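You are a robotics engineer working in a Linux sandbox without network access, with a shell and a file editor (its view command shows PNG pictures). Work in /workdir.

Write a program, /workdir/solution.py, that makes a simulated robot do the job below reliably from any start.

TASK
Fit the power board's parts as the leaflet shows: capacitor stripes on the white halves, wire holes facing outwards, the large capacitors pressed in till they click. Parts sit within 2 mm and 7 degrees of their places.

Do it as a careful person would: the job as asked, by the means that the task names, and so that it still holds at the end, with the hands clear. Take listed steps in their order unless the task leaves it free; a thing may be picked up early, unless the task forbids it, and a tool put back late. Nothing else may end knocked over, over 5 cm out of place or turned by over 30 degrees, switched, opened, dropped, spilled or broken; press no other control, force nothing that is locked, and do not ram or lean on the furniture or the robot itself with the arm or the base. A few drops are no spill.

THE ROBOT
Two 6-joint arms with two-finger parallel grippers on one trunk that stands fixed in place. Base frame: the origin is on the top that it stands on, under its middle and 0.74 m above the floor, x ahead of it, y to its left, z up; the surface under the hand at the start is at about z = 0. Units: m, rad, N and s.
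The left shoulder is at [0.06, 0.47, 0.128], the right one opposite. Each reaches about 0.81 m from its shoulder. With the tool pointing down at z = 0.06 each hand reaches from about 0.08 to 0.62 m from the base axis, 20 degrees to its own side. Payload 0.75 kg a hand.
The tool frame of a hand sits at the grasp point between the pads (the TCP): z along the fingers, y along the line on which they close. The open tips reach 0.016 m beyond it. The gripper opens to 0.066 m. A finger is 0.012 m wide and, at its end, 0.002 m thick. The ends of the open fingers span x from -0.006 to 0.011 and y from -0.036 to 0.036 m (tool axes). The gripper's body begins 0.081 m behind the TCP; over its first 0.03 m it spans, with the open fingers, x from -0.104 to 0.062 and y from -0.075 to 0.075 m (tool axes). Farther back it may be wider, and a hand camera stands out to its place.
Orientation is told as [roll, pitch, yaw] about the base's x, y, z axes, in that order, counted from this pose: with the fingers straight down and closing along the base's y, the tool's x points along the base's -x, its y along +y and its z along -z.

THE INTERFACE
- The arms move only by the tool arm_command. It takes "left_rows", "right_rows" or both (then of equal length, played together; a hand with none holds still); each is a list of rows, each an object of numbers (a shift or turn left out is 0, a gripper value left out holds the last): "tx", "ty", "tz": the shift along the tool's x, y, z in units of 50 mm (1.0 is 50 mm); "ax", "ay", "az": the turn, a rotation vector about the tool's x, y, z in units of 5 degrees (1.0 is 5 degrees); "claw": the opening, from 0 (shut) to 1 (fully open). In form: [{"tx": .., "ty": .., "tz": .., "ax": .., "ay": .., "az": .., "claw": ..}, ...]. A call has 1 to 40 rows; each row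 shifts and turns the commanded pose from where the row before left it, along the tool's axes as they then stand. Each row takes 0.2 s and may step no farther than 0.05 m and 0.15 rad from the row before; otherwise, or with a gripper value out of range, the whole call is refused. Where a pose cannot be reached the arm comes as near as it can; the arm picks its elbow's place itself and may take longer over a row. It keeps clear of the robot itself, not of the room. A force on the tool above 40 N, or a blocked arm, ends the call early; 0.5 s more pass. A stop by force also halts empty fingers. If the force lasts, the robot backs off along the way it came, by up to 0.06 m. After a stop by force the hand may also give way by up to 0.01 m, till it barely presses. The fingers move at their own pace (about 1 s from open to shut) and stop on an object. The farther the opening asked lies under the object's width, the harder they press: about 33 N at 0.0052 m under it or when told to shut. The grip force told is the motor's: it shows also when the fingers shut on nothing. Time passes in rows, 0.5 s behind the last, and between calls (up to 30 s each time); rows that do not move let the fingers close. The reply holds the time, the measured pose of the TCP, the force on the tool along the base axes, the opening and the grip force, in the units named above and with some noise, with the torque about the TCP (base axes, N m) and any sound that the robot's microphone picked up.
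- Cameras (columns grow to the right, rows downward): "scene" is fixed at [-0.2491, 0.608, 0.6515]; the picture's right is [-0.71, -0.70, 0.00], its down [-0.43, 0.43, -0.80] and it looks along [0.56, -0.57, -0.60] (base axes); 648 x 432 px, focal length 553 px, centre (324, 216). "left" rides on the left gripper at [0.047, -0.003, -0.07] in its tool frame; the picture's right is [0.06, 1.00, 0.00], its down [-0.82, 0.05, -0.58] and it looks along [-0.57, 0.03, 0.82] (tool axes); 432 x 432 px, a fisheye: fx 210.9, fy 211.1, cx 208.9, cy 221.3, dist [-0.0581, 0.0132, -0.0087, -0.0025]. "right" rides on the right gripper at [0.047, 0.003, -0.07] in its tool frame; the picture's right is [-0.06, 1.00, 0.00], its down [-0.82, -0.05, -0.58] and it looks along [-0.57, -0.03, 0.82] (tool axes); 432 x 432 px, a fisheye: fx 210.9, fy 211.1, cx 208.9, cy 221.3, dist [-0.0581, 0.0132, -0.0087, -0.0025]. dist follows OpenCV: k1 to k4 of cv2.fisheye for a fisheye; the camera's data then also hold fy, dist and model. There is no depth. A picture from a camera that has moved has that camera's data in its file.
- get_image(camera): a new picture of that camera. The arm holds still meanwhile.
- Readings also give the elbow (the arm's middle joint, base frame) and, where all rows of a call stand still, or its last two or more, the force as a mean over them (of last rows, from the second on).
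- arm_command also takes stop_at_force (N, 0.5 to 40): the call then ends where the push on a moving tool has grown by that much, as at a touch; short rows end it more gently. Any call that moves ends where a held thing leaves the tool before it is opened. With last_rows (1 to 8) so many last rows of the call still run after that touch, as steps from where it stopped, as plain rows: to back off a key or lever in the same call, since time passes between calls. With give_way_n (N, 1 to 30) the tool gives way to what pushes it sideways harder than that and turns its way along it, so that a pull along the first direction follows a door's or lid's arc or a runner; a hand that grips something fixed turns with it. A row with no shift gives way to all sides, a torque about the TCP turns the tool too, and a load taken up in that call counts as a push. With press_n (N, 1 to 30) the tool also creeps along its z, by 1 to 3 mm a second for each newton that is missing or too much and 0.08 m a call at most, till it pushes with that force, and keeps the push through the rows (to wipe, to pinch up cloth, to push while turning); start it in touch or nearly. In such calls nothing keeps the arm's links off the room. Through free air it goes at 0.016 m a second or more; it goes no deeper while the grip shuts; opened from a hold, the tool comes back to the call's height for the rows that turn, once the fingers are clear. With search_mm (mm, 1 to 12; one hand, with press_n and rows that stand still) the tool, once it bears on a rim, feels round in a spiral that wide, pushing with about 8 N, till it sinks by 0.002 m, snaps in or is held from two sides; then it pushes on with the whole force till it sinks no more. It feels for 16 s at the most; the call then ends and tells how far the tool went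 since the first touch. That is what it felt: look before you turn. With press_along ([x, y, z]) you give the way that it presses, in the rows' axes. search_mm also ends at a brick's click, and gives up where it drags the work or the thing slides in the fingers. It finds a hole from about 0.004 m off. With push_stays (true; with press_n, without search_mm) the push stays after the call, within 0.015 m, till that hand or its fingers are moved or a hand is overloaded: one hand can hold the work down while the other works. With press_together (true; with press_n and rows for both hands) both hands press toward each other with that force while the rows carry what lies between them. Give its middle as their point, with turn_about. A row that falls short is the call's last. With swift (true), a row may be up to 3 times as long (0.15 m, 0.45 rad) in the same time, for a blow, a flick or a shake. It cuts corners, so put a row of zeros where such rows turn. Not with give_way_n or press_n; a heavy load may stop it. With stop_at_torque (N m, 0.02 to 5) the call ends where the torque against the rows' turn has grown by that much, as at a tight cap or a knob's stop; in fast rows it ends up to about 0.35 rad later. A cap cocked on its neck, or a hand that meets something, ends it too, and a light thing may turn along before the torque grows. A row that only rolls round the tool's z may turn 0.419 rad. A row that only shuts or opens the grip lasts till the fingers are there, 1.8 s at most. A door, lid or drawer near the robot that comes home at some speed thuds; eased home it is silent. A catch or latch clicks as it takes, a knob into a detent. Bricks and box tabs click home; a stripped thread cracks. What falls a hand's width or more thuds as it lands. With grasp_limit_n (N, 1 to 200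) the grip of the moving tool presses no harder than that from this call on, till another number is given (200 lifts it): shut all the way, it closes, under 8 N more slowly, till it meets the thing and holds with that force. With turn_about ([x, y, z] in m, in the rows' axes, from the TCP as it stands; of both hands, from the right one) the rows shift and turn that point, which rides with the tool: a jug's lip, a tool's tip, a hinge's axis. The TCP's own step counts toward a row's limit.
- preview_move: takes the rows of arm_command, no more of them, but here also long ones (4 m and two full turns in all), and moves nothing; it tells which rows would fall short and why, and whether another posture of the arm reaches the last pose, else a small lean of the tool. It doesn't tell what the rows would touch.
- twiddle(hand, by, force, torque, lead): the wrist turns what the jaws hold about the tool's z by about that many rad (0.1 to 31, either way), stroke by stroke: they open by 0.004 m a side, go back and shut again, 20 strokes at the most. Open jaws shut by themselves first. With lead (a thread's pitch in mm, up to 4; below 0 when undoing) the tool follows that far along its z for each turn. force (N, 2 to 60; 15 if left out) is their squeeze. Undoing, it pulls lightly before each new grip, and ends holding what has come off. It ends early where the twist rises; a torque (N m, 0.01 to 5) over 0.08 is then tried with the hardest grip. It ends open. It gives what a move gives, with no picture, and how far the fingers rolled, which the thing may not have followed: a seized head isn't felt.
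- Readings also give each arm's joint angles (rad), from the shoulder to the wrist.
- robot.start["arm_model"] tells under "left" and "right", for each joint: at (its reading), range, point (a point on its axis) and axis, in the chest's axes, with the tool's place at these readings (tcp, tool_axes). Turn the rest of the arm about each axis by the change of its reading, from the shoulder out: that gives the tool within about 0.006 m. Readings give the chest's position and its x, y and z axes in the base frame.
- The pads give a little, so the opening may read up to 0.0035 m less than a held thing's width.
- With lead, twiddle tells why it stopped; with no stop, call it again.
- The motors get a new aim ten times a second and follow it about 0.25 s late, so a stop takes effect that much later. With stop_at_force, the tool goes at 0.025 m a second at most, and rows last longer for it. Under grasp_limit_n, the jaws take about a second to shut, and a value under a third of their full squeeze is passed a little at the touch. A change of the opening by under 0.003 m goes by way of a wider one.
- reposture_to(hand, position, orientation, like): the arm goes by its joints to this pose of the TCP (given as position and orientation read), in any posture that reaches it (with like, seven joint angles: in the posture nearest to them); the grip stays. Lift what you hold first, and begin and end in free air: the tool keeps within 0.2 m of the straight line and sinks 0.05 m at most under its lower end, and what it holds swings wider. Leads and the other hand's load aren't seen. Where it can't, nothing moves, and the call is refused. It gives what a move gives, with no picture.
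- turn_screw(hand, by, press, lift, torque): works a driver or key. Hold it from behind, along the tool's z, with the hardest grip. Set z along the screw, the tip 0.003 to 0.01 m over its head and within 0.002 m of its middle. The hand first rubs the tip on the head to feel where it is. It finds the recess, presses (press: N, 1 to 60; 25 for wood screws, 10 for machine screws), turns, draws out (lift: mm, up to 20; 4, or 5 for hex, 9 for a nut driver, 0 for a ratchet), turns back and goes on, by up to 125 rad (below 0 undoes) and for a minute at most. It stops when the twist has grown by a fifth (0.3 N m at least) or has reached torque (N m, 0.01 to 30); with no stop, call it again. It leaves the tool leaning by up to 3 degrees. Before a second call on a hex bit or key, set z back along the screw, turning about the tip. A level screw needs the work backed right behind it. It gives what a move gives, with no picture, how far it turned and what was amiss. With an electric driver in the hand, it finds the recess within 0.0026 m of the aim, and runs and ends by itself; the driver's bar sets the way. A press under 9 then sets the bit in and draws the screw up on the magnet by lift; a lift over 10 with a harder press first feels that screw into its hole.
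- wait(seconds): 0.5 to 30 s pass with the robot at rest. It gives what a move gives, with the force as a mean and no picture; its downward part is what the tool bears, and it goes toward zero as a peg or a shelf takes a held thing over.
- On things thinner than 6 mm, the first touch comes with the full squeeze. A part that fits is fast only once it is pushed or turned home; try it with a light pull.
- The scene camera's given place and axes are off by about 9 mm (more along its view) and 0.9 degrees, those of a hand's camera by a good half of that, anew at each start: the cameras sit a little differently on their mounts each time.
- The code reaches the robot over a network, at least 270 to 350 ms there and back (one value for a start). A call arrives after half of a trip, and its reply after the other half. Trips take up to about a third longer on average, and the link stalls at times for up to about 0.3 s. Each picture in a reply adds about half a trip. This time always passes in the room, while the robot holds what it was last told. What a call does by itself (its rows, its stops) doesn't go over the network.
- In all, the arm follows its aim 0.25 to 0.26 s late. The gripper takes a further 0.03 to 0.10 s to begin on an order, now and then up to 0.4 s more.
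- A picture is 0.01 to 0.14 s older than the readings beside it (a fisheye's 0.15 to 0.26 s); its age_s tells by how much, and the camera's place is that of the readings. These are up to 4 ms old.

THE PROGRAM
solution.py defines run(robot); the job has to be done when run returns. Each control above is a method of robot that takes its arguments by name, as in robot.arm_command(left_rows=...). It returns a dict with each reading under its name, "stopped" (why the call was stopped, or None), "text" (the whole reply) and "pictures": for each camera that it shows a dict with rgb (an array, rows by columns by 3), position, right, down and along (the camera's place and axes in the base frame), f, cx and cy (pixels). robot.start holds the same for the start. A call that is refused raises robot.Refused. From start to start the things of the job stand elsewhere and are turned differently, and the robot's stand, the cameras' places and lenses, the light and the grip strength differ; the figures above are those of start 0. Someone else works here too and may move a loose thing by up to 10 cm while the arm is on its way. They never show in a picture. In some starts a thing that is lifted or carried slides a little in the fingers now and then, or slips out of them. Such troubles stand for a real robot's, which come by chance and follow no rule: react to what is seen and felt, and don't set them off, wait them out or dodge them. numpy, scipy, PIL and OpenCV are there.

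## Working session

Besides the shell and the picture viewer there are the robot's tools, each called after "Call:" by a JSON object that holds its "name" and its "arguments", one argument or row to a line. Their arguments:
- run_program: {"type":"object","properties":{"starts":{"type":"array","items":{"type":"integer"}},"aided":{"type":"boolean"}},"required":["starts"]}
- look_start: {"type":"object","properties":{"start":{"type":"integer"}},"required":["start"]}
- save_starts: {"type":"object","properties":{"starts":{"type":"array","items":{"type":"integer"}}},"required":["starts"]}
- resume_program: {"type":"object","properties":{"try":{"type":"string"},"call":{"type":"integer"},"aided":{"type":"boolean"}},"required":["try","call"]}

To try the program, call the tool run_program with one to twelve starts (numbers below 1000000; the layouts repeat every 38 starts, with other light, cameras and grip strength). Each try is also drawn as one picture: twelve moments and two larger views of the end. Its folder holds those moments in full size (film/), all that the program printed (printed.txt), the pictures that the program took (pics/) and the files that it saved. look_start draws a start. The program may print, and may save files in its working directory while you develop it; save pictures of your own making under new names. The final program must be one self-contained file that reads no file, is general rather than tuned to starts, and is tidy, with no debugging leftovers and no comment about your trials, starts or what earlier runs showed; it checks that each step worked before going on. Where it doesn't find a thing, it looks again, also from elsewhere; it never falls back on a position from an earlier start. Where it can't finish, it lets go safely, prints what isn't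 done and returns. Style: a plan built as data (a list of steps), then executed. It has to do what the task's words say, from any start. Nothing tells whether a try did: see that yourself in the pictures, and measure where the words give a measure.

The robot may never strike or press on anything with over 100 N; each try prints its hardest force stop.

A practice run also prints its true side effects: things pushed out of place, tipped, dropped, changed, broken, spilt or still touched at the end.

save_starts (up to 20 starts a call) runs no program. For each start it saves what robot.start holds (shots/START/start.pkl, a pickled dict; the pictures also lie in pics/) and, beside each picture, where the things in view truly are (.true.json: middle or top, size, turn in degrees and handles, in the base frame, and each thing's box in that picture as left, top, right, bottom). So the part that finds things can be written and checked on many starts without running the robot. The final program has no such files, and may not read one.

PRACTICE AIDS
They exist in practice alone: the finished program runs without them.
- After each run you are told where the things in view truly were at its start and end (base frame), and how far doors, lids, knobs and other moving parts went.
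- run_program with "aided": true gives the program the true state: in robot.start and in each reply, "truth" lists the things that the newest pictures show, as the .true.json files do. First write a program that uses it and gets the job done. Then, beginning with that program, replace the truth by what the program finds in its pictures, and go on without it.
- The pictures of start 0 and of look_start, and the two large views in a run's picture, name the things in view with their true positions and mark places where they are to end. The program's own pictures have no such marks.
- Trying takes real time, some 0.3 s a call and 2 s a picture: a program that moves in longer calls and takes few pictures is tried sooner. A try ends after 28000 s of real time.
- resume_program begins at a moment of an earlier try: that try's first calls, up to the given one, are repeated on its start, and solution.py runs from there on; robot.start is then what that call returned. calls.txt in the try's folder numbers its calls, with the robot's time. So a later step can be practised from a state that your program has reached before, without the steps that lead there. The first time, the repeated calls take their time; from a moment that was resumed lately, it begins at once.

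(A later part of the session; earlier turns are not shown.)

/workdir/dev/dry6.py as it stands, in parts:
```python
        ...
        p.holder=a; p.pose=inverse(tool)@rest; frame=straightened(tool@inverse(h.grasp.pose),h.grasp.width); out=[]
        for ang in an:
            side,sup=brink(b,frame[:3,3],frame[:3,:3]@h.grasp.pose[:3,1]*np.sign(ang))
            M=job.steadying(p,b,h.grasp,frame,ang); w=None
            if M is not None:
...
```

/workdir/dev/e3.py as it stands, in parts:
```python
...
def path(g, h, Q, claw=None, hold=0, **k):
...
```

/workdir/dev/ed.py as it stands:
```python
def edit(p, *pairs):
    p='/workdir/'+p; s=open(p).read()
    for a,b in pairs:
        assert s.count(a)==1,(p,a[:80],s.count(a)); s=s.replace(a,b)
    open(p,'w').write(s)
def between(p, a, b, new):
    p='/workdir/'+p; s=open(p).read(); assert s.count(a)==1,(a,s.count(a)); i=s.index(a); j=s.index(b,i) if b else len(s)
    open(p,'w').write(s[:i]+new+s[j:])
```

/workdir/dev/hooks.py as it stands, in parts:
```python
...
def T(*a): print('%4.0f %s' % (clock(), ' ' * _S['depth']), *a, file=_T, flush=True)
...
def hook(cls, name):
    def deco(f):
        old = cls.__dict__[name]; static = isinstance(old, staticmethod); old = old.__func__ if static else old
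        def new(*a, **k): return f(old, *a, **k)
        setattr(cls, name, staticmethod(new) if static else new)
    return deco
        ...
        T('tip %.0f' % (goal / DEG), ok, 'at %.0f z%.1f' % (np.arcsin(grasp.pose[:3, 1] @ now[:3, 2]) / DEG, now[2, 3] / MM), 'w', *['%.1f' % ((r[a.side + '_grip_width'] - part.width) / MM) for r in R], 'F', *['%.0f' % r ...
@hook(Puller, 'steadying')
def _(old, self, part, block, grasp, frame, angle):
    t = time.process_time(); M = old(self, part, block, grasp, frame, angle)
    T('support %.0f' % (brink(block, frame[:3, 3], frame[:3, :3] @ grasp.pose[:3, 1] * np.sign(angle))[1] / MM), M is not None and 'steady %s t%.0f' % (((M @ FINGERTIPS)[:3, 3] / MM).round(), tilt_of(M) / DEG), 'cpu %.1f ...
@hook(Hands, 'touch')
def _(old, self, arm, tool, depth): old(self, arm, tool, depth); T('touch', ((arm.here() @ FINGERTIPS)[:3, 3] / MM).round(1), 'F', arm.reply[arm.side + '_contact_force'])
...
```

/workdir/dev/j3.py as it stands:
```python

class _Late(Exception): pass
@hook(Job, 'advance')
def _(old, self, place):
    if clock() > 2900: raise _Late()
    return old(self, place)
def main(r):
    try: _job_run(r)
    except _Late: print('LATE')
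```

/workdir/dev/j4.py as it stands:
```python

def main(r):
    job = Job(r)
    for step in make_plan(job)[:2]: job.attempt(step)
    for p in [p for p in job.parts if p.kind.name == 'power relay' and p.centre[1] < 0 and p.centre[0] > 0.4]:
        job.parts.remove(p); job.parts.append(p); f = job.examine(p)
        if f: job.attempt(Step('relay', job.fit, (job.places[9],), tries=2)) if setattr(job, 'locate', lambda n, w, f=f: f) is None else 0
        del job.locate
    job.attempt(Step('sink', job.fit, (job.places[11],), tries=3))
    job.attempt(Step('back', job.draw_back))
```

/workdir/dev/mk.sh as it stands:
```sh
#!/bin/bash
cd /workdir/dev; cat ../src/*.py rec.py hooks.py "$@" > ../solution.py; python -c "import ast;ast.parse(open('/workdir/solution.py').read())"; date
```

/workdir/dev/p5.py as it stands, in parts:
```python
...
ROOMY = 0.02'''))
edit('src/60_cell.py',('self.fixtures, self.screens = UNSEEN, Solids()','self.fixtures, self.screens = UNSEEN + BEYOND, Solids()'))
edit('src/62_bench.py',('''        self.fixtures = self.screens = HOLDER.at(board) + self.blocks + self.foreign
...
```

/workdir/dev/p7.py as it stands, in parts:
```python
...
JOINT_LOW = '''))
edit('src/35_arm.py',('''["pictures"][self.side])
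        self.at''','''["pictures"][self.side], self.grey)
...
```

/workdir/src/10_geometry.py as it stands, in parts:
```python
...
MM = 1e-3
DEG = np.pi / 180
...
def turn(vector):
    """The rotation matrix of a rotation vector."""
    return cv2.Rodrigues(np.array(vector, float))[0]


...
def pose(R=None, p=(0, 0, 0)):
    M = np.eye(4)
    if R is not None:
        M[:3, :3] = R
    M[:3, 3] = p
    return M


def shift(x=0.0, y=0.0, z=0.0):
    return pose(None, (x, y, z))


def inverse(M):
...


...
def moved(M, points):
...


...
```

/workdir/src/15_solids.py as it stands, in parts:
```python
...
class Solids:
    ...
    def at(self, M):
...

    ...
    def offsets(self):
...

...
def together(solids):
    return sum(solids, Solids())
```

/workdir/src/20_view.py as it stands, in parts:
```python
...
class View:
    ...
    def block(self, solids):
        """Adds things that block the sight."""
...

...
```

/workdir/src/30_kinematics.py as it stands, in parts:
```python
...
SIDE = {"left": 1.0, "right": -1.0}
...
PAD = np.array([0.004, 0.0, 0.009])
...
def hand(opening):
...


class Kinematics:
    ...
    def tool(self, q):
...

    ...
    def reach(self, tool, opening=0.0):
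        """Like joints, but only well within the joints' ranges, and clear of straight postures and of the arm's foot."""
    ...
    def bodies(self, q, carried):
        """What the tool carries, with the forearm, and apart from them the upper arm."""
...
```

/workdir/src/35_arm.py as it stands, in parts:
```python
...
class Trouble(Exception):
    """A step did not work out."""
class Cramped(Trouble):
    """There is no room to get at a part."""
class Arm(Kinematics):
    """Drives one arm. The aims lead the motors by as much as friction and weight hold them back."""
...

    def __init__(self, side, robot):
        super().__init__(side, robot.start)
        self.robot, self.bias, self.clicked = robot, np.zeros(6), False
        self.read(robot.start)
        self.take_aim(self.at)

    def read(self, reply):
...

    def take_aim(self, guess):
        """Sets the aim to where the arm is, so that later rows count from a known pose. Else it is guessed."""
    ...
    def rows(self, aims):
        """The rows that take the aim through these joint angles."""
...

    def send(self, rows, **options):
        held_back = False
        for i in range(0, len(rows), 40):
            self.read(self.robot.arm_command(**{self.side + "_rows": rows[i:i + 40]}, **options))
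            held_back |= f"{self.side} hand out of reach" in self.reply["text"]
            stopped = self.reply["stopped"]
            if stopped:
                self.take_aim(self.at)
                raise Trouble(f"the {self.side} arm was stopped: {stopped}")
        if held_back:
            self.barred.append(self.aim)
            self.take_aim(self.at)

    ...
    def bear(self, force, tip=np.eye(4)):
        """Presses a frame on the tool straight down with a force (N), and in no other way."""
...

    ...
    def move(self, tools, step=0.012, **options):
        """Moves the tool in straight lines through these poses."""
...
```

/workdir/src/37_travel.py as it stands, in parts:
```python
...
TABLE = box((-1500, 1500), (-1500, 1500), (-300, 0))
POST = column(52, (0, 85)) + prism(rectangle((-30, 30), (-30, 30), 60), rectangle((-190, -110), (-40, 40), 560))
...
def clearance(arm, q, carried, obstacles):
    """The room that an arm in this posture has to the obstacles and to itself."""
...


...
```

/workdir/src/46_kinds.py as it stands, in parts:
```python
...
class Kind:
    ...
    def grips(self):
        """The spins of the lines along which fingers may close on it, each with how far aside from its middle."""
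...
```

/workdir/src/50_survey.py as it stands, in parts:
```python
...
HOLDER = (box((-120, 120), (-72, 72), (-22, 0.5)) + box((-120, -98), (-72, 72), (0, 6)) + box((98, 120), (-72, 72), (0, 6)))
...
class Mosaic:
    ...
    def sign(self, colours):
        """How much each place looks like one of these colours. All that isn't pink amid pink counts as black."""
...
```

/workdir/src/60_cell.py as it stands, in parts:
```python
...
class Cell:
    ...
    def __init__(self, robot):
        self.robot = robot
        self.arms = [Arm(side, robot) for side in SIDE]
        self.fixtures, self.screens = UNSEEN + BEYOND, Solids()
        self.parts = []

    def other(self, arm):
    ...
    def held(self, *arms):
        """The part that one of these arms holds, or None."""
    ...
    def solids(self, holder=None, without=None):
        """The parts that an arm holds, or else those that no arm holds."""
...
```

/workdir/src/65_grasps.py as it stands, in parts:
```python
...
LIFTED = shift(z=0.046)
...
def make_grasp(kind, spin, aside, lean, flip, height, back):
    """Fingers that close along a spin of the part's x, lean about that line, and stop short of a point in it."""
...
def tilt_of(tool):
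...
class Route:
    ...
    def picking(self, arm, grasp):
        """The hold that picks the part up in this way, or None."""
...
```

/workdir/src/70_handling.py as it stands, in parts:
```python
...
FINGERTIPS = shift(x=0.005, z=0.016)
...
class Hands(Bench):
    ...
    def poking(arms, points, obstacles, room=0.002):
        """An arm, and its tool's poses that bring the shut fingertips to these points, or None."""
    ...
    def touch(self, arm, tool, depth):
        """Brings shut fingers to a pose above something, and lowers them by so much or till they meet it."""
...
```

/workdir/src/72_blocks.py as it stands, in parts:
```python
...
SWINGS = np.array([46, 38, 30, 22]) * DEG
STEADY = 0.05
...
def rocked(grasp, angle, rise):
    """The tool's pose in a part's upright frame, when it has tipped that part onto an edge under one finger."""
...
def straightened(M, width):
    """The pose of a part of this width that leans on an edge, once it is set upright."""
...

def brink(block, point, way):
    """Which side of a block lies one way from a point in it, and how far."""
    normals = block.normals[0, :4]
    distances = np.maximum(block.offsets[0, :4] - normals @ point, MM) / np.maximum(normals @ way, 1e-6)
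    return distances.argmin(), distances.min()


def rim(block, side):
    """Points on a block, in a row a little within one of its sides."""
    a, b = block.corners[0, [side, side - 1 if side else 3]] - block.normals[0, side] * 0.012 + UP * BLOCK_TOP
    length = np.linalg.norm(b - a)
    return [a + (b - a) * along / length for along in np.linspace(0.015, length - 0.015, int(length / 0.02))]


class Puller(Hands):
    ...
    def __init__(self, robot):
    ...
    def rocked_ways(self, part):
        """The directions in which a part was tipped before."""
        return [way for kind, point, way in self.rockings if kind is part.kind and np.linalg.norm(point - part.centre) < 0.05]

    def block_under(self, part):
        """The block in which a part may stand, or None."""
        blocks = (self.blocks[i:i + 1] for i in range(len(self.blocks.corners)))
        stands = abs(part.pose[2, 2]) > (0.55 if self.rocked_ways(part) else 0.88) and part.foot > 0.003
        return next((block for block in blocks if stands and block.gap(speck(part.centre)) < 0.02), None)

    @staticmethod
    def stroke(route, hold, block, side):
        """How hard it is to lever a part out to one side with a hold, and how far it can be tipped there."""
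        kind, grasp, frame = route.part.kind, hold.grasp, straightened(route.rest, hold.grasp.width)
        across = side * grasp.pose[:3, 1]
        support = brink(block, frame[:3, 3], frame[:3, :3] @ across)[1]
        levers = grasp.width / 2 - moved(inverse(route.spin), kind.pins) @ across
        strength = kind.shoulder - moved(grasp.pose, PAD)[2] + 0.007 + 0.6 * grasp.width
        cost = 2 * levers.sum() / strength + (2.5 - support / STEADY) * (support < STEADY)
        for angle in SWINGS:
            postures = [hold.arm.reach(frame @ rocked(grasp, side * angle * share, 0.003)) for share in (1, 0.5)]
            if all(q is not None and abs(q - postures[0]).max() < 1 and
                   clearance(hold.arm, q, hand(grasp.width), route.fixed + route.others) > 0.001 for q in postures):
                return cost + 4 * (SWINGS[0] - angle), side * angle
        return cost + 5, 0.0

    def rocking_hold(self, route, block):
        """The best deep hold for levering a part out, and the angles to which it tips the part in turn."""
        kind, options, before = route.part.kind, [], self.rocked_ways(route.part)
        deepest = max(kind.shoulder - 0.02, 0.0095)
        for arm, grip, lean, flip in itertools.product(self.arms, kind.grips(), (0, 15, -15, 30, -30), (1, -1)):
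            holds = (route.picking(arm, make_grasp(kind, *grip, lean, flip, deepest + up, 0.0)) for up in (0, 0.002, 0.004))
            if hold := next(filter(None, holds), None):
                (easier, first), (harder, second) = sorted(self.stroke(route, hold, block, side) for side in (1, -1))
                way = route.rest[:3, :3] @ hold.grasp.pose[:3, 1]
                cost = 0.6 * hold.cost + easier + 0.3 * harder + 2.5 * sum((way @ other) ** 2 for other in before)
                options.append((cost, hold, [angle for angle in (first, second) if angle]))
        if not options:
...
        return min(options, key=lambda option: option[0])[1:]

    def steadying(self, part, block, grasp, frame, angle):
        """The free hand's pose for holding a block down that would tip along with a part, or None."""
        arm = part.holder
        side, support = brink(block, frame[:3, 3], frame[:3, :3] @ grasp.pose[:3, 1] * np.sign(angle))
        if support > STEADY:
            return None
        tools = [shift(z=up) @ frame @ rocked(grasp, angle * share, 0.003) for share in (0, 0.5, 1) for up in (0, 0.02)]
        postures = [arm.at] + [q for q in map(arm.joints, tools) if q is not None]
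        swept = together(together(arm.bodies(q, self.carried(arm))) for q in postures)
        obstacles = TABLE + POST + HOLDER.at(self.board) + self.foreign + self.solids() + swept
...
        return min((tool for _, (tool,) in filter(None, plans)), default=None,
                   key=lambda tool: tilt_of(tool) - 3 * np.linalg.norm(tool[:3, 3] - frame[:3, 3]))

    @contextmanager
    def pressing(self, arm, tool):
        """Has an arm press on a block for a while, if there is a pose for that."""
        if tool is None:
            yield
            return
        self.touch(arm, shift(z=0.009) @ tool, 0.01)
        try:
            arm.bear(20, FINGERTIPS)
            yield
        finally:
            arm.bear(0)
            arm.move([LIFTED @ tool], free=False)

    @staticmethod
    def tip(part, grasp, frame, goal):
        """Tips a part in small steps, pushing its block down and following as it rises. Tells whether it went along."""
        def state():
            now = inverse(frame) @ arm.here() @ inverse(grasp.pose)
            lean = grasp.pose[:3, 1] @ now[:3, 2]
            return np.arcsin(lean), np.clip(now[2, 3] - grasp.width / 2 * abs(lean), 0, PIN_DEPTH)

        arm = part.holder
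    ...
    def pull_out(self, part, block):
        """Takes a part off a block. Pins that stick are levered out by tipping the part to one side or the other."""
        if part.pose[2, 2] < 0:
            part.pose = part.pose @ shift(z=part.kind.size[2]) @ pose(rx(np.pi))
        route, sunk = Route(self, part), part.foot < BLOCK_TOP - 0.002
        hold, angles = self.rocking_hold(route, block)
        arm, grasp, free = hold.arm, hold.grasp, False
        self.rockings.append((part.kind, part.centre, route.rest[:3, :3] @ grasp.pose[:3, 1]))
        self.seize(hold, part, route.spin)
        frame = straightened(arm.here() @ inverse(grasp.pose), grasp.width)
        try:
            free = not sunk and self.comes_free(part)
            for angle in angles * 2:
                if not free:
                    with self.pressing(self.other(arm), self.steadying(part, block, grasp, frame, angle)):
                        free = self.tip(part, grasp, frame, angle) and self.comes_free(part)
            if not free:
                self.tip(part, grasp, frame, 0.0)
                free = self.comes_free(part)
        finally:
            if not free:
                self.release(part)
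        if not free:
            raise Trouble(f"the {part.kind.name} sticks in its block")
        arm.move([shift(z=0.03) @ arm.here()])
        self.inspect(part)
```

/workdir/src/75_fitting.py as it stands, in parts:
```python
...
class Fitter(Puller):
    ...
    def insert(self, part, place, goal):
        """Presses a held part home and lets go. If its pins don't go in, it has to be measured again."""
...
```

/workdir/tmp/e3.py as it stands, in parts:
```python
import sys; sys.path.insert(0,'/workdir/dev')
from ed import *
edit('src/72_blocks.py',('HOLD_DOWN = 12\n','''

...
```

```bash
cd /workdir/dev; cat > /tmp/e4.py <<'EOF'
import sys; sys.path.insert(0,'/workdir/dev')
from ed import *
edit('src/35_arm.py',('''    def __init__(self, side, robot):
        super().__init__(side, robot.start)
        self.robot, self.bias, self.clicked = robot, np.zeros(6), False
''','''    def __init__(self, side, robot, team):
        super().__init__(side, robot.start)
        self.robot, self.team, self.bias, self.clicked = robot, team, np.zeros(6), False
'''),
('''    def send(self, rows, **options):
        held_back''','''    def send(self, rows, **options):
        """Plays rows. A stop resets the aims of both arms, and a pose out of reach that of this one."""
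        held_back'''),
('''                self.take_aim(self.at)
                raise Trouble(f"the {self.side} arm was stopped''','''                for arm in self.team:
                    arm.read(self.reply)
                    arm.take_aim(arm.at)
                raise Trouble(f"the {self.side} arm was stopped'''))
edit('src/60_cell.py',('''        self.robot = robot
        self.arms = [Arm(side, robot) for side in SIDE]
''','''        self.robot, self.arms = robot, []
        self.arms += [Arm(side, robot, self.arms) for side in SIDE]
'''))
between('src/72_blocks.py','def brink(','def rim(','''def brink(block, frame, grasp, angle):
    """The side of a block towards which a part in it is tipped by an angle, and how far that side is."""
    normals, way = block.normals[0, :4], frame[:3, :3] @ grasp.pose[:3, 1] * np.sign(angle)
    distances = np.maximum(block.offsets[0, :4] - normals @ frame[:3, 3], MM) / np.maximum(normals @ way, 1e-6)
    return distances.argmin(), distances.min()


''')
between('src/72_blocks.py','    @staticmethod\n    def stroke(','    @contextmanager',
'''    @staticmethod
    def stroke(route, hold, block, side):
        """How hard it is to lever a part out to one side with a hold, and how far it can be tipped there."""
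        kind, grasp, frame = route.part.kind, hold.grasp, straightened(route.rest, hold.grasp.width)
        support = brink(block, frame, grasp, side)[1]
        levers = grasp.width / 2 - side * moved(inverse(route.spin), kind.pins) @ grasp.pose[:3, 1]
        load = levers.sum() / (kind.shoulder - moved(grasp.pose, PAD)[2] + 0.007 + 0.6 * grasp.width)
        cost = 2 * load * (1 + load) + (2.5 - support / STEADY) * (support < STEADY)
        for angle in SWINGS:
            postures = [hold.arm.reach(frame @ rocked(grasp, side * angle * share, 0.003)) for share in (0, 0.5, 1)]
            if all(q is not None for q in postures) and abs(np.diff(postures, axis=0)).max() < 1:
                if min(clearance(hold.arm, q, hand(grasp.width), route.fixed + route.others) for q in postures[1:]) > 0.001:
                    return cost + 4 * (SWINGS[0] - angle), side * angle
        return cost + 5, 0.0

    def rocking_hold(self, route, block):
        """The best deep hold for levering a part out, and the angles to which it tips the part in turn."""
        kind, options, before = route.part.kind, [], self.rocked_ways(route.part)
        deepest = max(kind.shoulder - 0.02, 0.0095)
        for arm, grip, lean, flip in itertools.product(self.arms, kind.grips(), (0, 15, -15, 30, -30), (1, -1)):
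            holds = (route.picking(arm, make_grasp(kind, *grip, lean, flip, deepest + up, 0.0)) for up in (0, 0.002, 0.004))
            if hold := next(filter(None, holds), None):
                (easier, first), (harder, second) = sorted(self.stroke(route, hold, block, side) for side in (1, -1))
                way = route.rest[:3, :3] @ hold.grasp.pose[:3, 1]
                cost = 0.6 * hold.cost + easier + 0.3 * harder + 2.5 * sum((way @ other) ** 2 for other in before)
                options.append((cost, hold, [first, second] * 2 if second and harder < easier + 3 else [first]))
        if not options:
            raise Cramped(f"there is no room to grasp the {kind.name} in its block")
        options.sort(key=lambda option: option[0])
        for _, hold, angles in options[:8]:
            frame = straightened(route.rest, hold.grasp.width)
            if brink(block, frame, hold.grasp, angles[0])[1] > STEADY or self.steadying(hold, block, frame, angles[0]):
                return hold, angles
        return options[0][1:]

    def steadying(self, hold, block, frame, angle):
        """The free hand's poses for holding a block down if it would tip along with a part, the best first."""
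        arm, (side, support) = hold.arm, brink(block, frame, hold.grasp, angle)
        if support > STEADY:
            return []
        tools = [shift(z=up) @ frame @ rocked(hold.grasp, angle * share, 0.003) for share in (0, 0.5, 1) for up in (0, 0.02)]
        postures = [q for q in map(arm.joints, tools) if q is not None] + [arm.at] * bool(self.held(arm))
        swept = together(together(arm.bodies(q, hand(hold.grasp.width))) for q in postures)
        obstacles = TABLE + POST + HOLDER.at(self.board) + self.foreign + self.solids() + swept
        plans = (self.poking([self.other(arm)], [point], obstacles, 0.007) for point in rim(block, (side + 2) % 4))
        return sorted((tool for _, (tool,) in filter(None, plans)),
                      key=lambda tool: tilt_of(tool) - 3 * np.linalg.norm(tool[:3, 3] - frame[:3, 3]))

''')
between('src/72_blocks.py','    @contextmanager','    @staticmethod\n    def tip(',
'''    @contextmanager
    def pressing(self, arm, tools):
        """Has an arm press on a block for a while, in the first of these poses if there is any."""
        if not tools:
            yield
            return
        self.touch(arm, shift(z=0.009) @ tools[0], 0.012)
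        try:
            arm.bear(20, FINGERTIPS)
            yield
        finally:
            arm.bear(0)
            arm.move([LIFTED @ tools[0]], free=False)

''')
edit('src/72_blocks.py',("for angle in angles * 2:","for angle in filter(None, angles):"),("self.steadying(part, block, grasp, frame, angle)","self.steadying(hold, block, frame, angle)"))
between('dev/hooks.py',"@hook(Puller, 'steadying')","@hook(Hands, 'touch')","""@hook(Puller, 'steadying')
def _(old, self, hold, block, frame, angle):
    t = time.process_time(); Ms = old(self, hold, block, frame, angle)
    T('support %.0f' % (brink(block, frame, hold.grasp, angle)[1] / MM), *['steady %s t%.0f' % (((M @ FINGERTIPS)[:3, 3] / MM).round(), tilt_of(M) / DEG) for M in Ms[:1]], 'cpu %.1f' % (time.process_time() - t)); return Ms
""")
edit('dev/dry6.py',("for ang in an:","for ang in an[:2]:"),("brink(b,frame[:3,3],frame[:3,:3]@h.grasp.pose[:3,1]*np.sign(ang))","brink(b,frame,h.grasp,ang)"),("M=job.steadying(p,b,h.grasp,frame,ang)","M=(job.steadying(h,b,frame,ang)+[None])[0]"))
EOF
python /tmp/e4.py; python dry6.py 025_start4 028_start4 024_start35 025_start1 025_start5 024_start19 024_start27 024_start29 024_start34 024_start6 025_start2 024_start0 025_start12 025_start13; cat j4.py >/dev/null
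```

```text
025_start4 heat sink [ 277. -236.] right -38 sup 22 [ 446. -190.   12.] t56 True cpu 4.2
028_start4 film capacitor [245. 324.] left 46 sup 220  | -46 sup 32 [449. 169.  12.] t50 True cpu 0.6
028_start4 large capacitor [376. 329.] left -46 sup 182  | 46 sup 69  cpu 0.3
028_start4 heat sink [ 276. -236.] right -38 sup 22 NONE | 46 sup 41 NONE cpu 2.7
024_start35 heat sink [ 394. -188.] right -38 sup 27 [ 184. -155.   12.] t15 True cpu 2.2
025_start1 power relay [ 258. -180.] right 46 sup 95  cpu 0.1
025_start5 power relay [ 316. -231.] right -38 sup 65  cpu 2.1
025_start5 small capacitor [244. 321.] left -46 sup 52  | 46 sup 65  cpu 0.3
024_start19 buzzer [ 349. -239.] right 46 sup 174  | -46 sup 14 [ 154. -253.   12.] t45 True cpu 0.5
024_start19 large capacitor [239. 266.] left -46 sup 204  | 46 sup 31 [355.  98.  12.] t15 True cpu 0.8
024_start27 transformer [147. 207.] left 46 sup 215  | -46 sup 1 [389. 123.  12.] t30 True cpu 0.5
024_start34 large capacitor [362. 267.] left -46 sup 249  | 46 sup 51  cpu 0.3
024_start34 power relay [ 125. -297.] right -38 sup 72  cpu 0.1
024_start6 film capacitor [457. 293.] left 22 sup 274  | -46 sup 5 [226. 131.  12.] t15 True cpu 0.5
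024_start6 buzzer [ 346. -268.] right -46 sup 92  | 46 sup 66  cpu 0.4
024_start6 large capacitor [391. 216.] left -46 sup 134  | 46 sup 104  cpu 0.3
024_start6 small capacitor [283. 221.] left -46 sup 112  | 46 sup 113  cpu 0.3
025_start2 power relay [212. 341.] left 46 sup 42 [323. 166.  12.] t30 True | -46 sup 4 [444. 169.  12.] t50 True cpu 1.5
024_start0 large capacitor [208. 181.] left 46 sup 188  | -46 sup 4 NONE cpu 0.7
024_start0 large capacitor [310. 258.] left -46 sup 107  | 46 sup 149  cpu 0.3
024_start0 screw terminal [422. 254.] left 46 sup 54  | -22 sup 131  cpu 0.1
025_start12 power relay [302. 302.] left -46 sup 132  | 46 sup 144  cpu 0.1
025_start13 film capacitor [394. 303.] left 46 sup 115  | -30 sup 100  cpu 0.2
```

```bash
cd /workdir/dev; cat > /tmp/e4.py <<'EOF'
import sys; sys.path.insert(0,'/workdir/dev')
from ed import *
edit('src/72_blocks.py',("[first, second] * 2 if second and harder < easier + 3 else [first]","[first, second]"),("filter(None, angles)","filter(None, angles * 2)"))
EOF
python /tmp/e4.py; sed -i 's/clock() > 2900/clock() > 3600/' j3.py; bash mk.sh j3.py; python dry.py 4 2>&1 | tail -3; grep -h "^ *[0-9]*  *\(rocking\|tip\|free\)" ../runs/025_start{1,5,12}/trace.txt | cut -c1-110; cp -r ../src ../bak/src_1800
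```

```text
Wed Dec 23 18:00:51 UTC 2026
4 1:1 1:1 2:4 2:4 1:0 2:5 2:5 1:0 1:0 1:0 1:0 1:0 2:4 1:0 cpu 7
1209  rocking r(15,90,h10) way -158 [46, -46] cpu 0.2
1226  tip 46 False at 28 z8.6 w 0.0 0.8 1.5 3.5 5.4 F 34 20 22 19 26 M1.83
1240  tip -46 True at -44 z11.4 w 5.0 2.3 0.4 0.4 1.2 1.2 1.5 1.5 0.4 0.4 0.4 F 27 24 24 28 28 30 33 27 18 22 
1244  free True 0.95 block [(6, 0), (6, 0)] opening 28.5 28.5
1272  rocking l(15,150,h10) way 48 [-46, 46] cpu 0.5
1292  tip -46 True at -44 z4.7 w 0.0 0.6 1.4 2.6 3.5 3.5 2.9 F 30 25 25 22 23 23 25 M1.24
1296  free True 0.80 block [(6, 0), (6, 0)] opening 17.4 14.5
1906  rocking r(0,90,h10) way 144 [-38, 46] cpu 0.1
1927  tip -38 True at -35 z7.4 w 0.3 0.9 1.5 1.2 1.2 1.2 F 26 23 25 24 24 23 M1.18
1932  free True 0.97 block [(6, 0), (6, 0)] opening 29.0 28.4
1971  rocking l(0,0,h10) way 48 [-46, 46] cpu 0.1
1993  tip -46 True at -44 z4.3 w 0.0 0.3 0.6 0.9 0.9 0.6 0.0 F 17 20 25 23 26 24 27 M0.68
1997  free True 0.84 block [(6, 0), (6, 0)] opening 12.0 12.0
```

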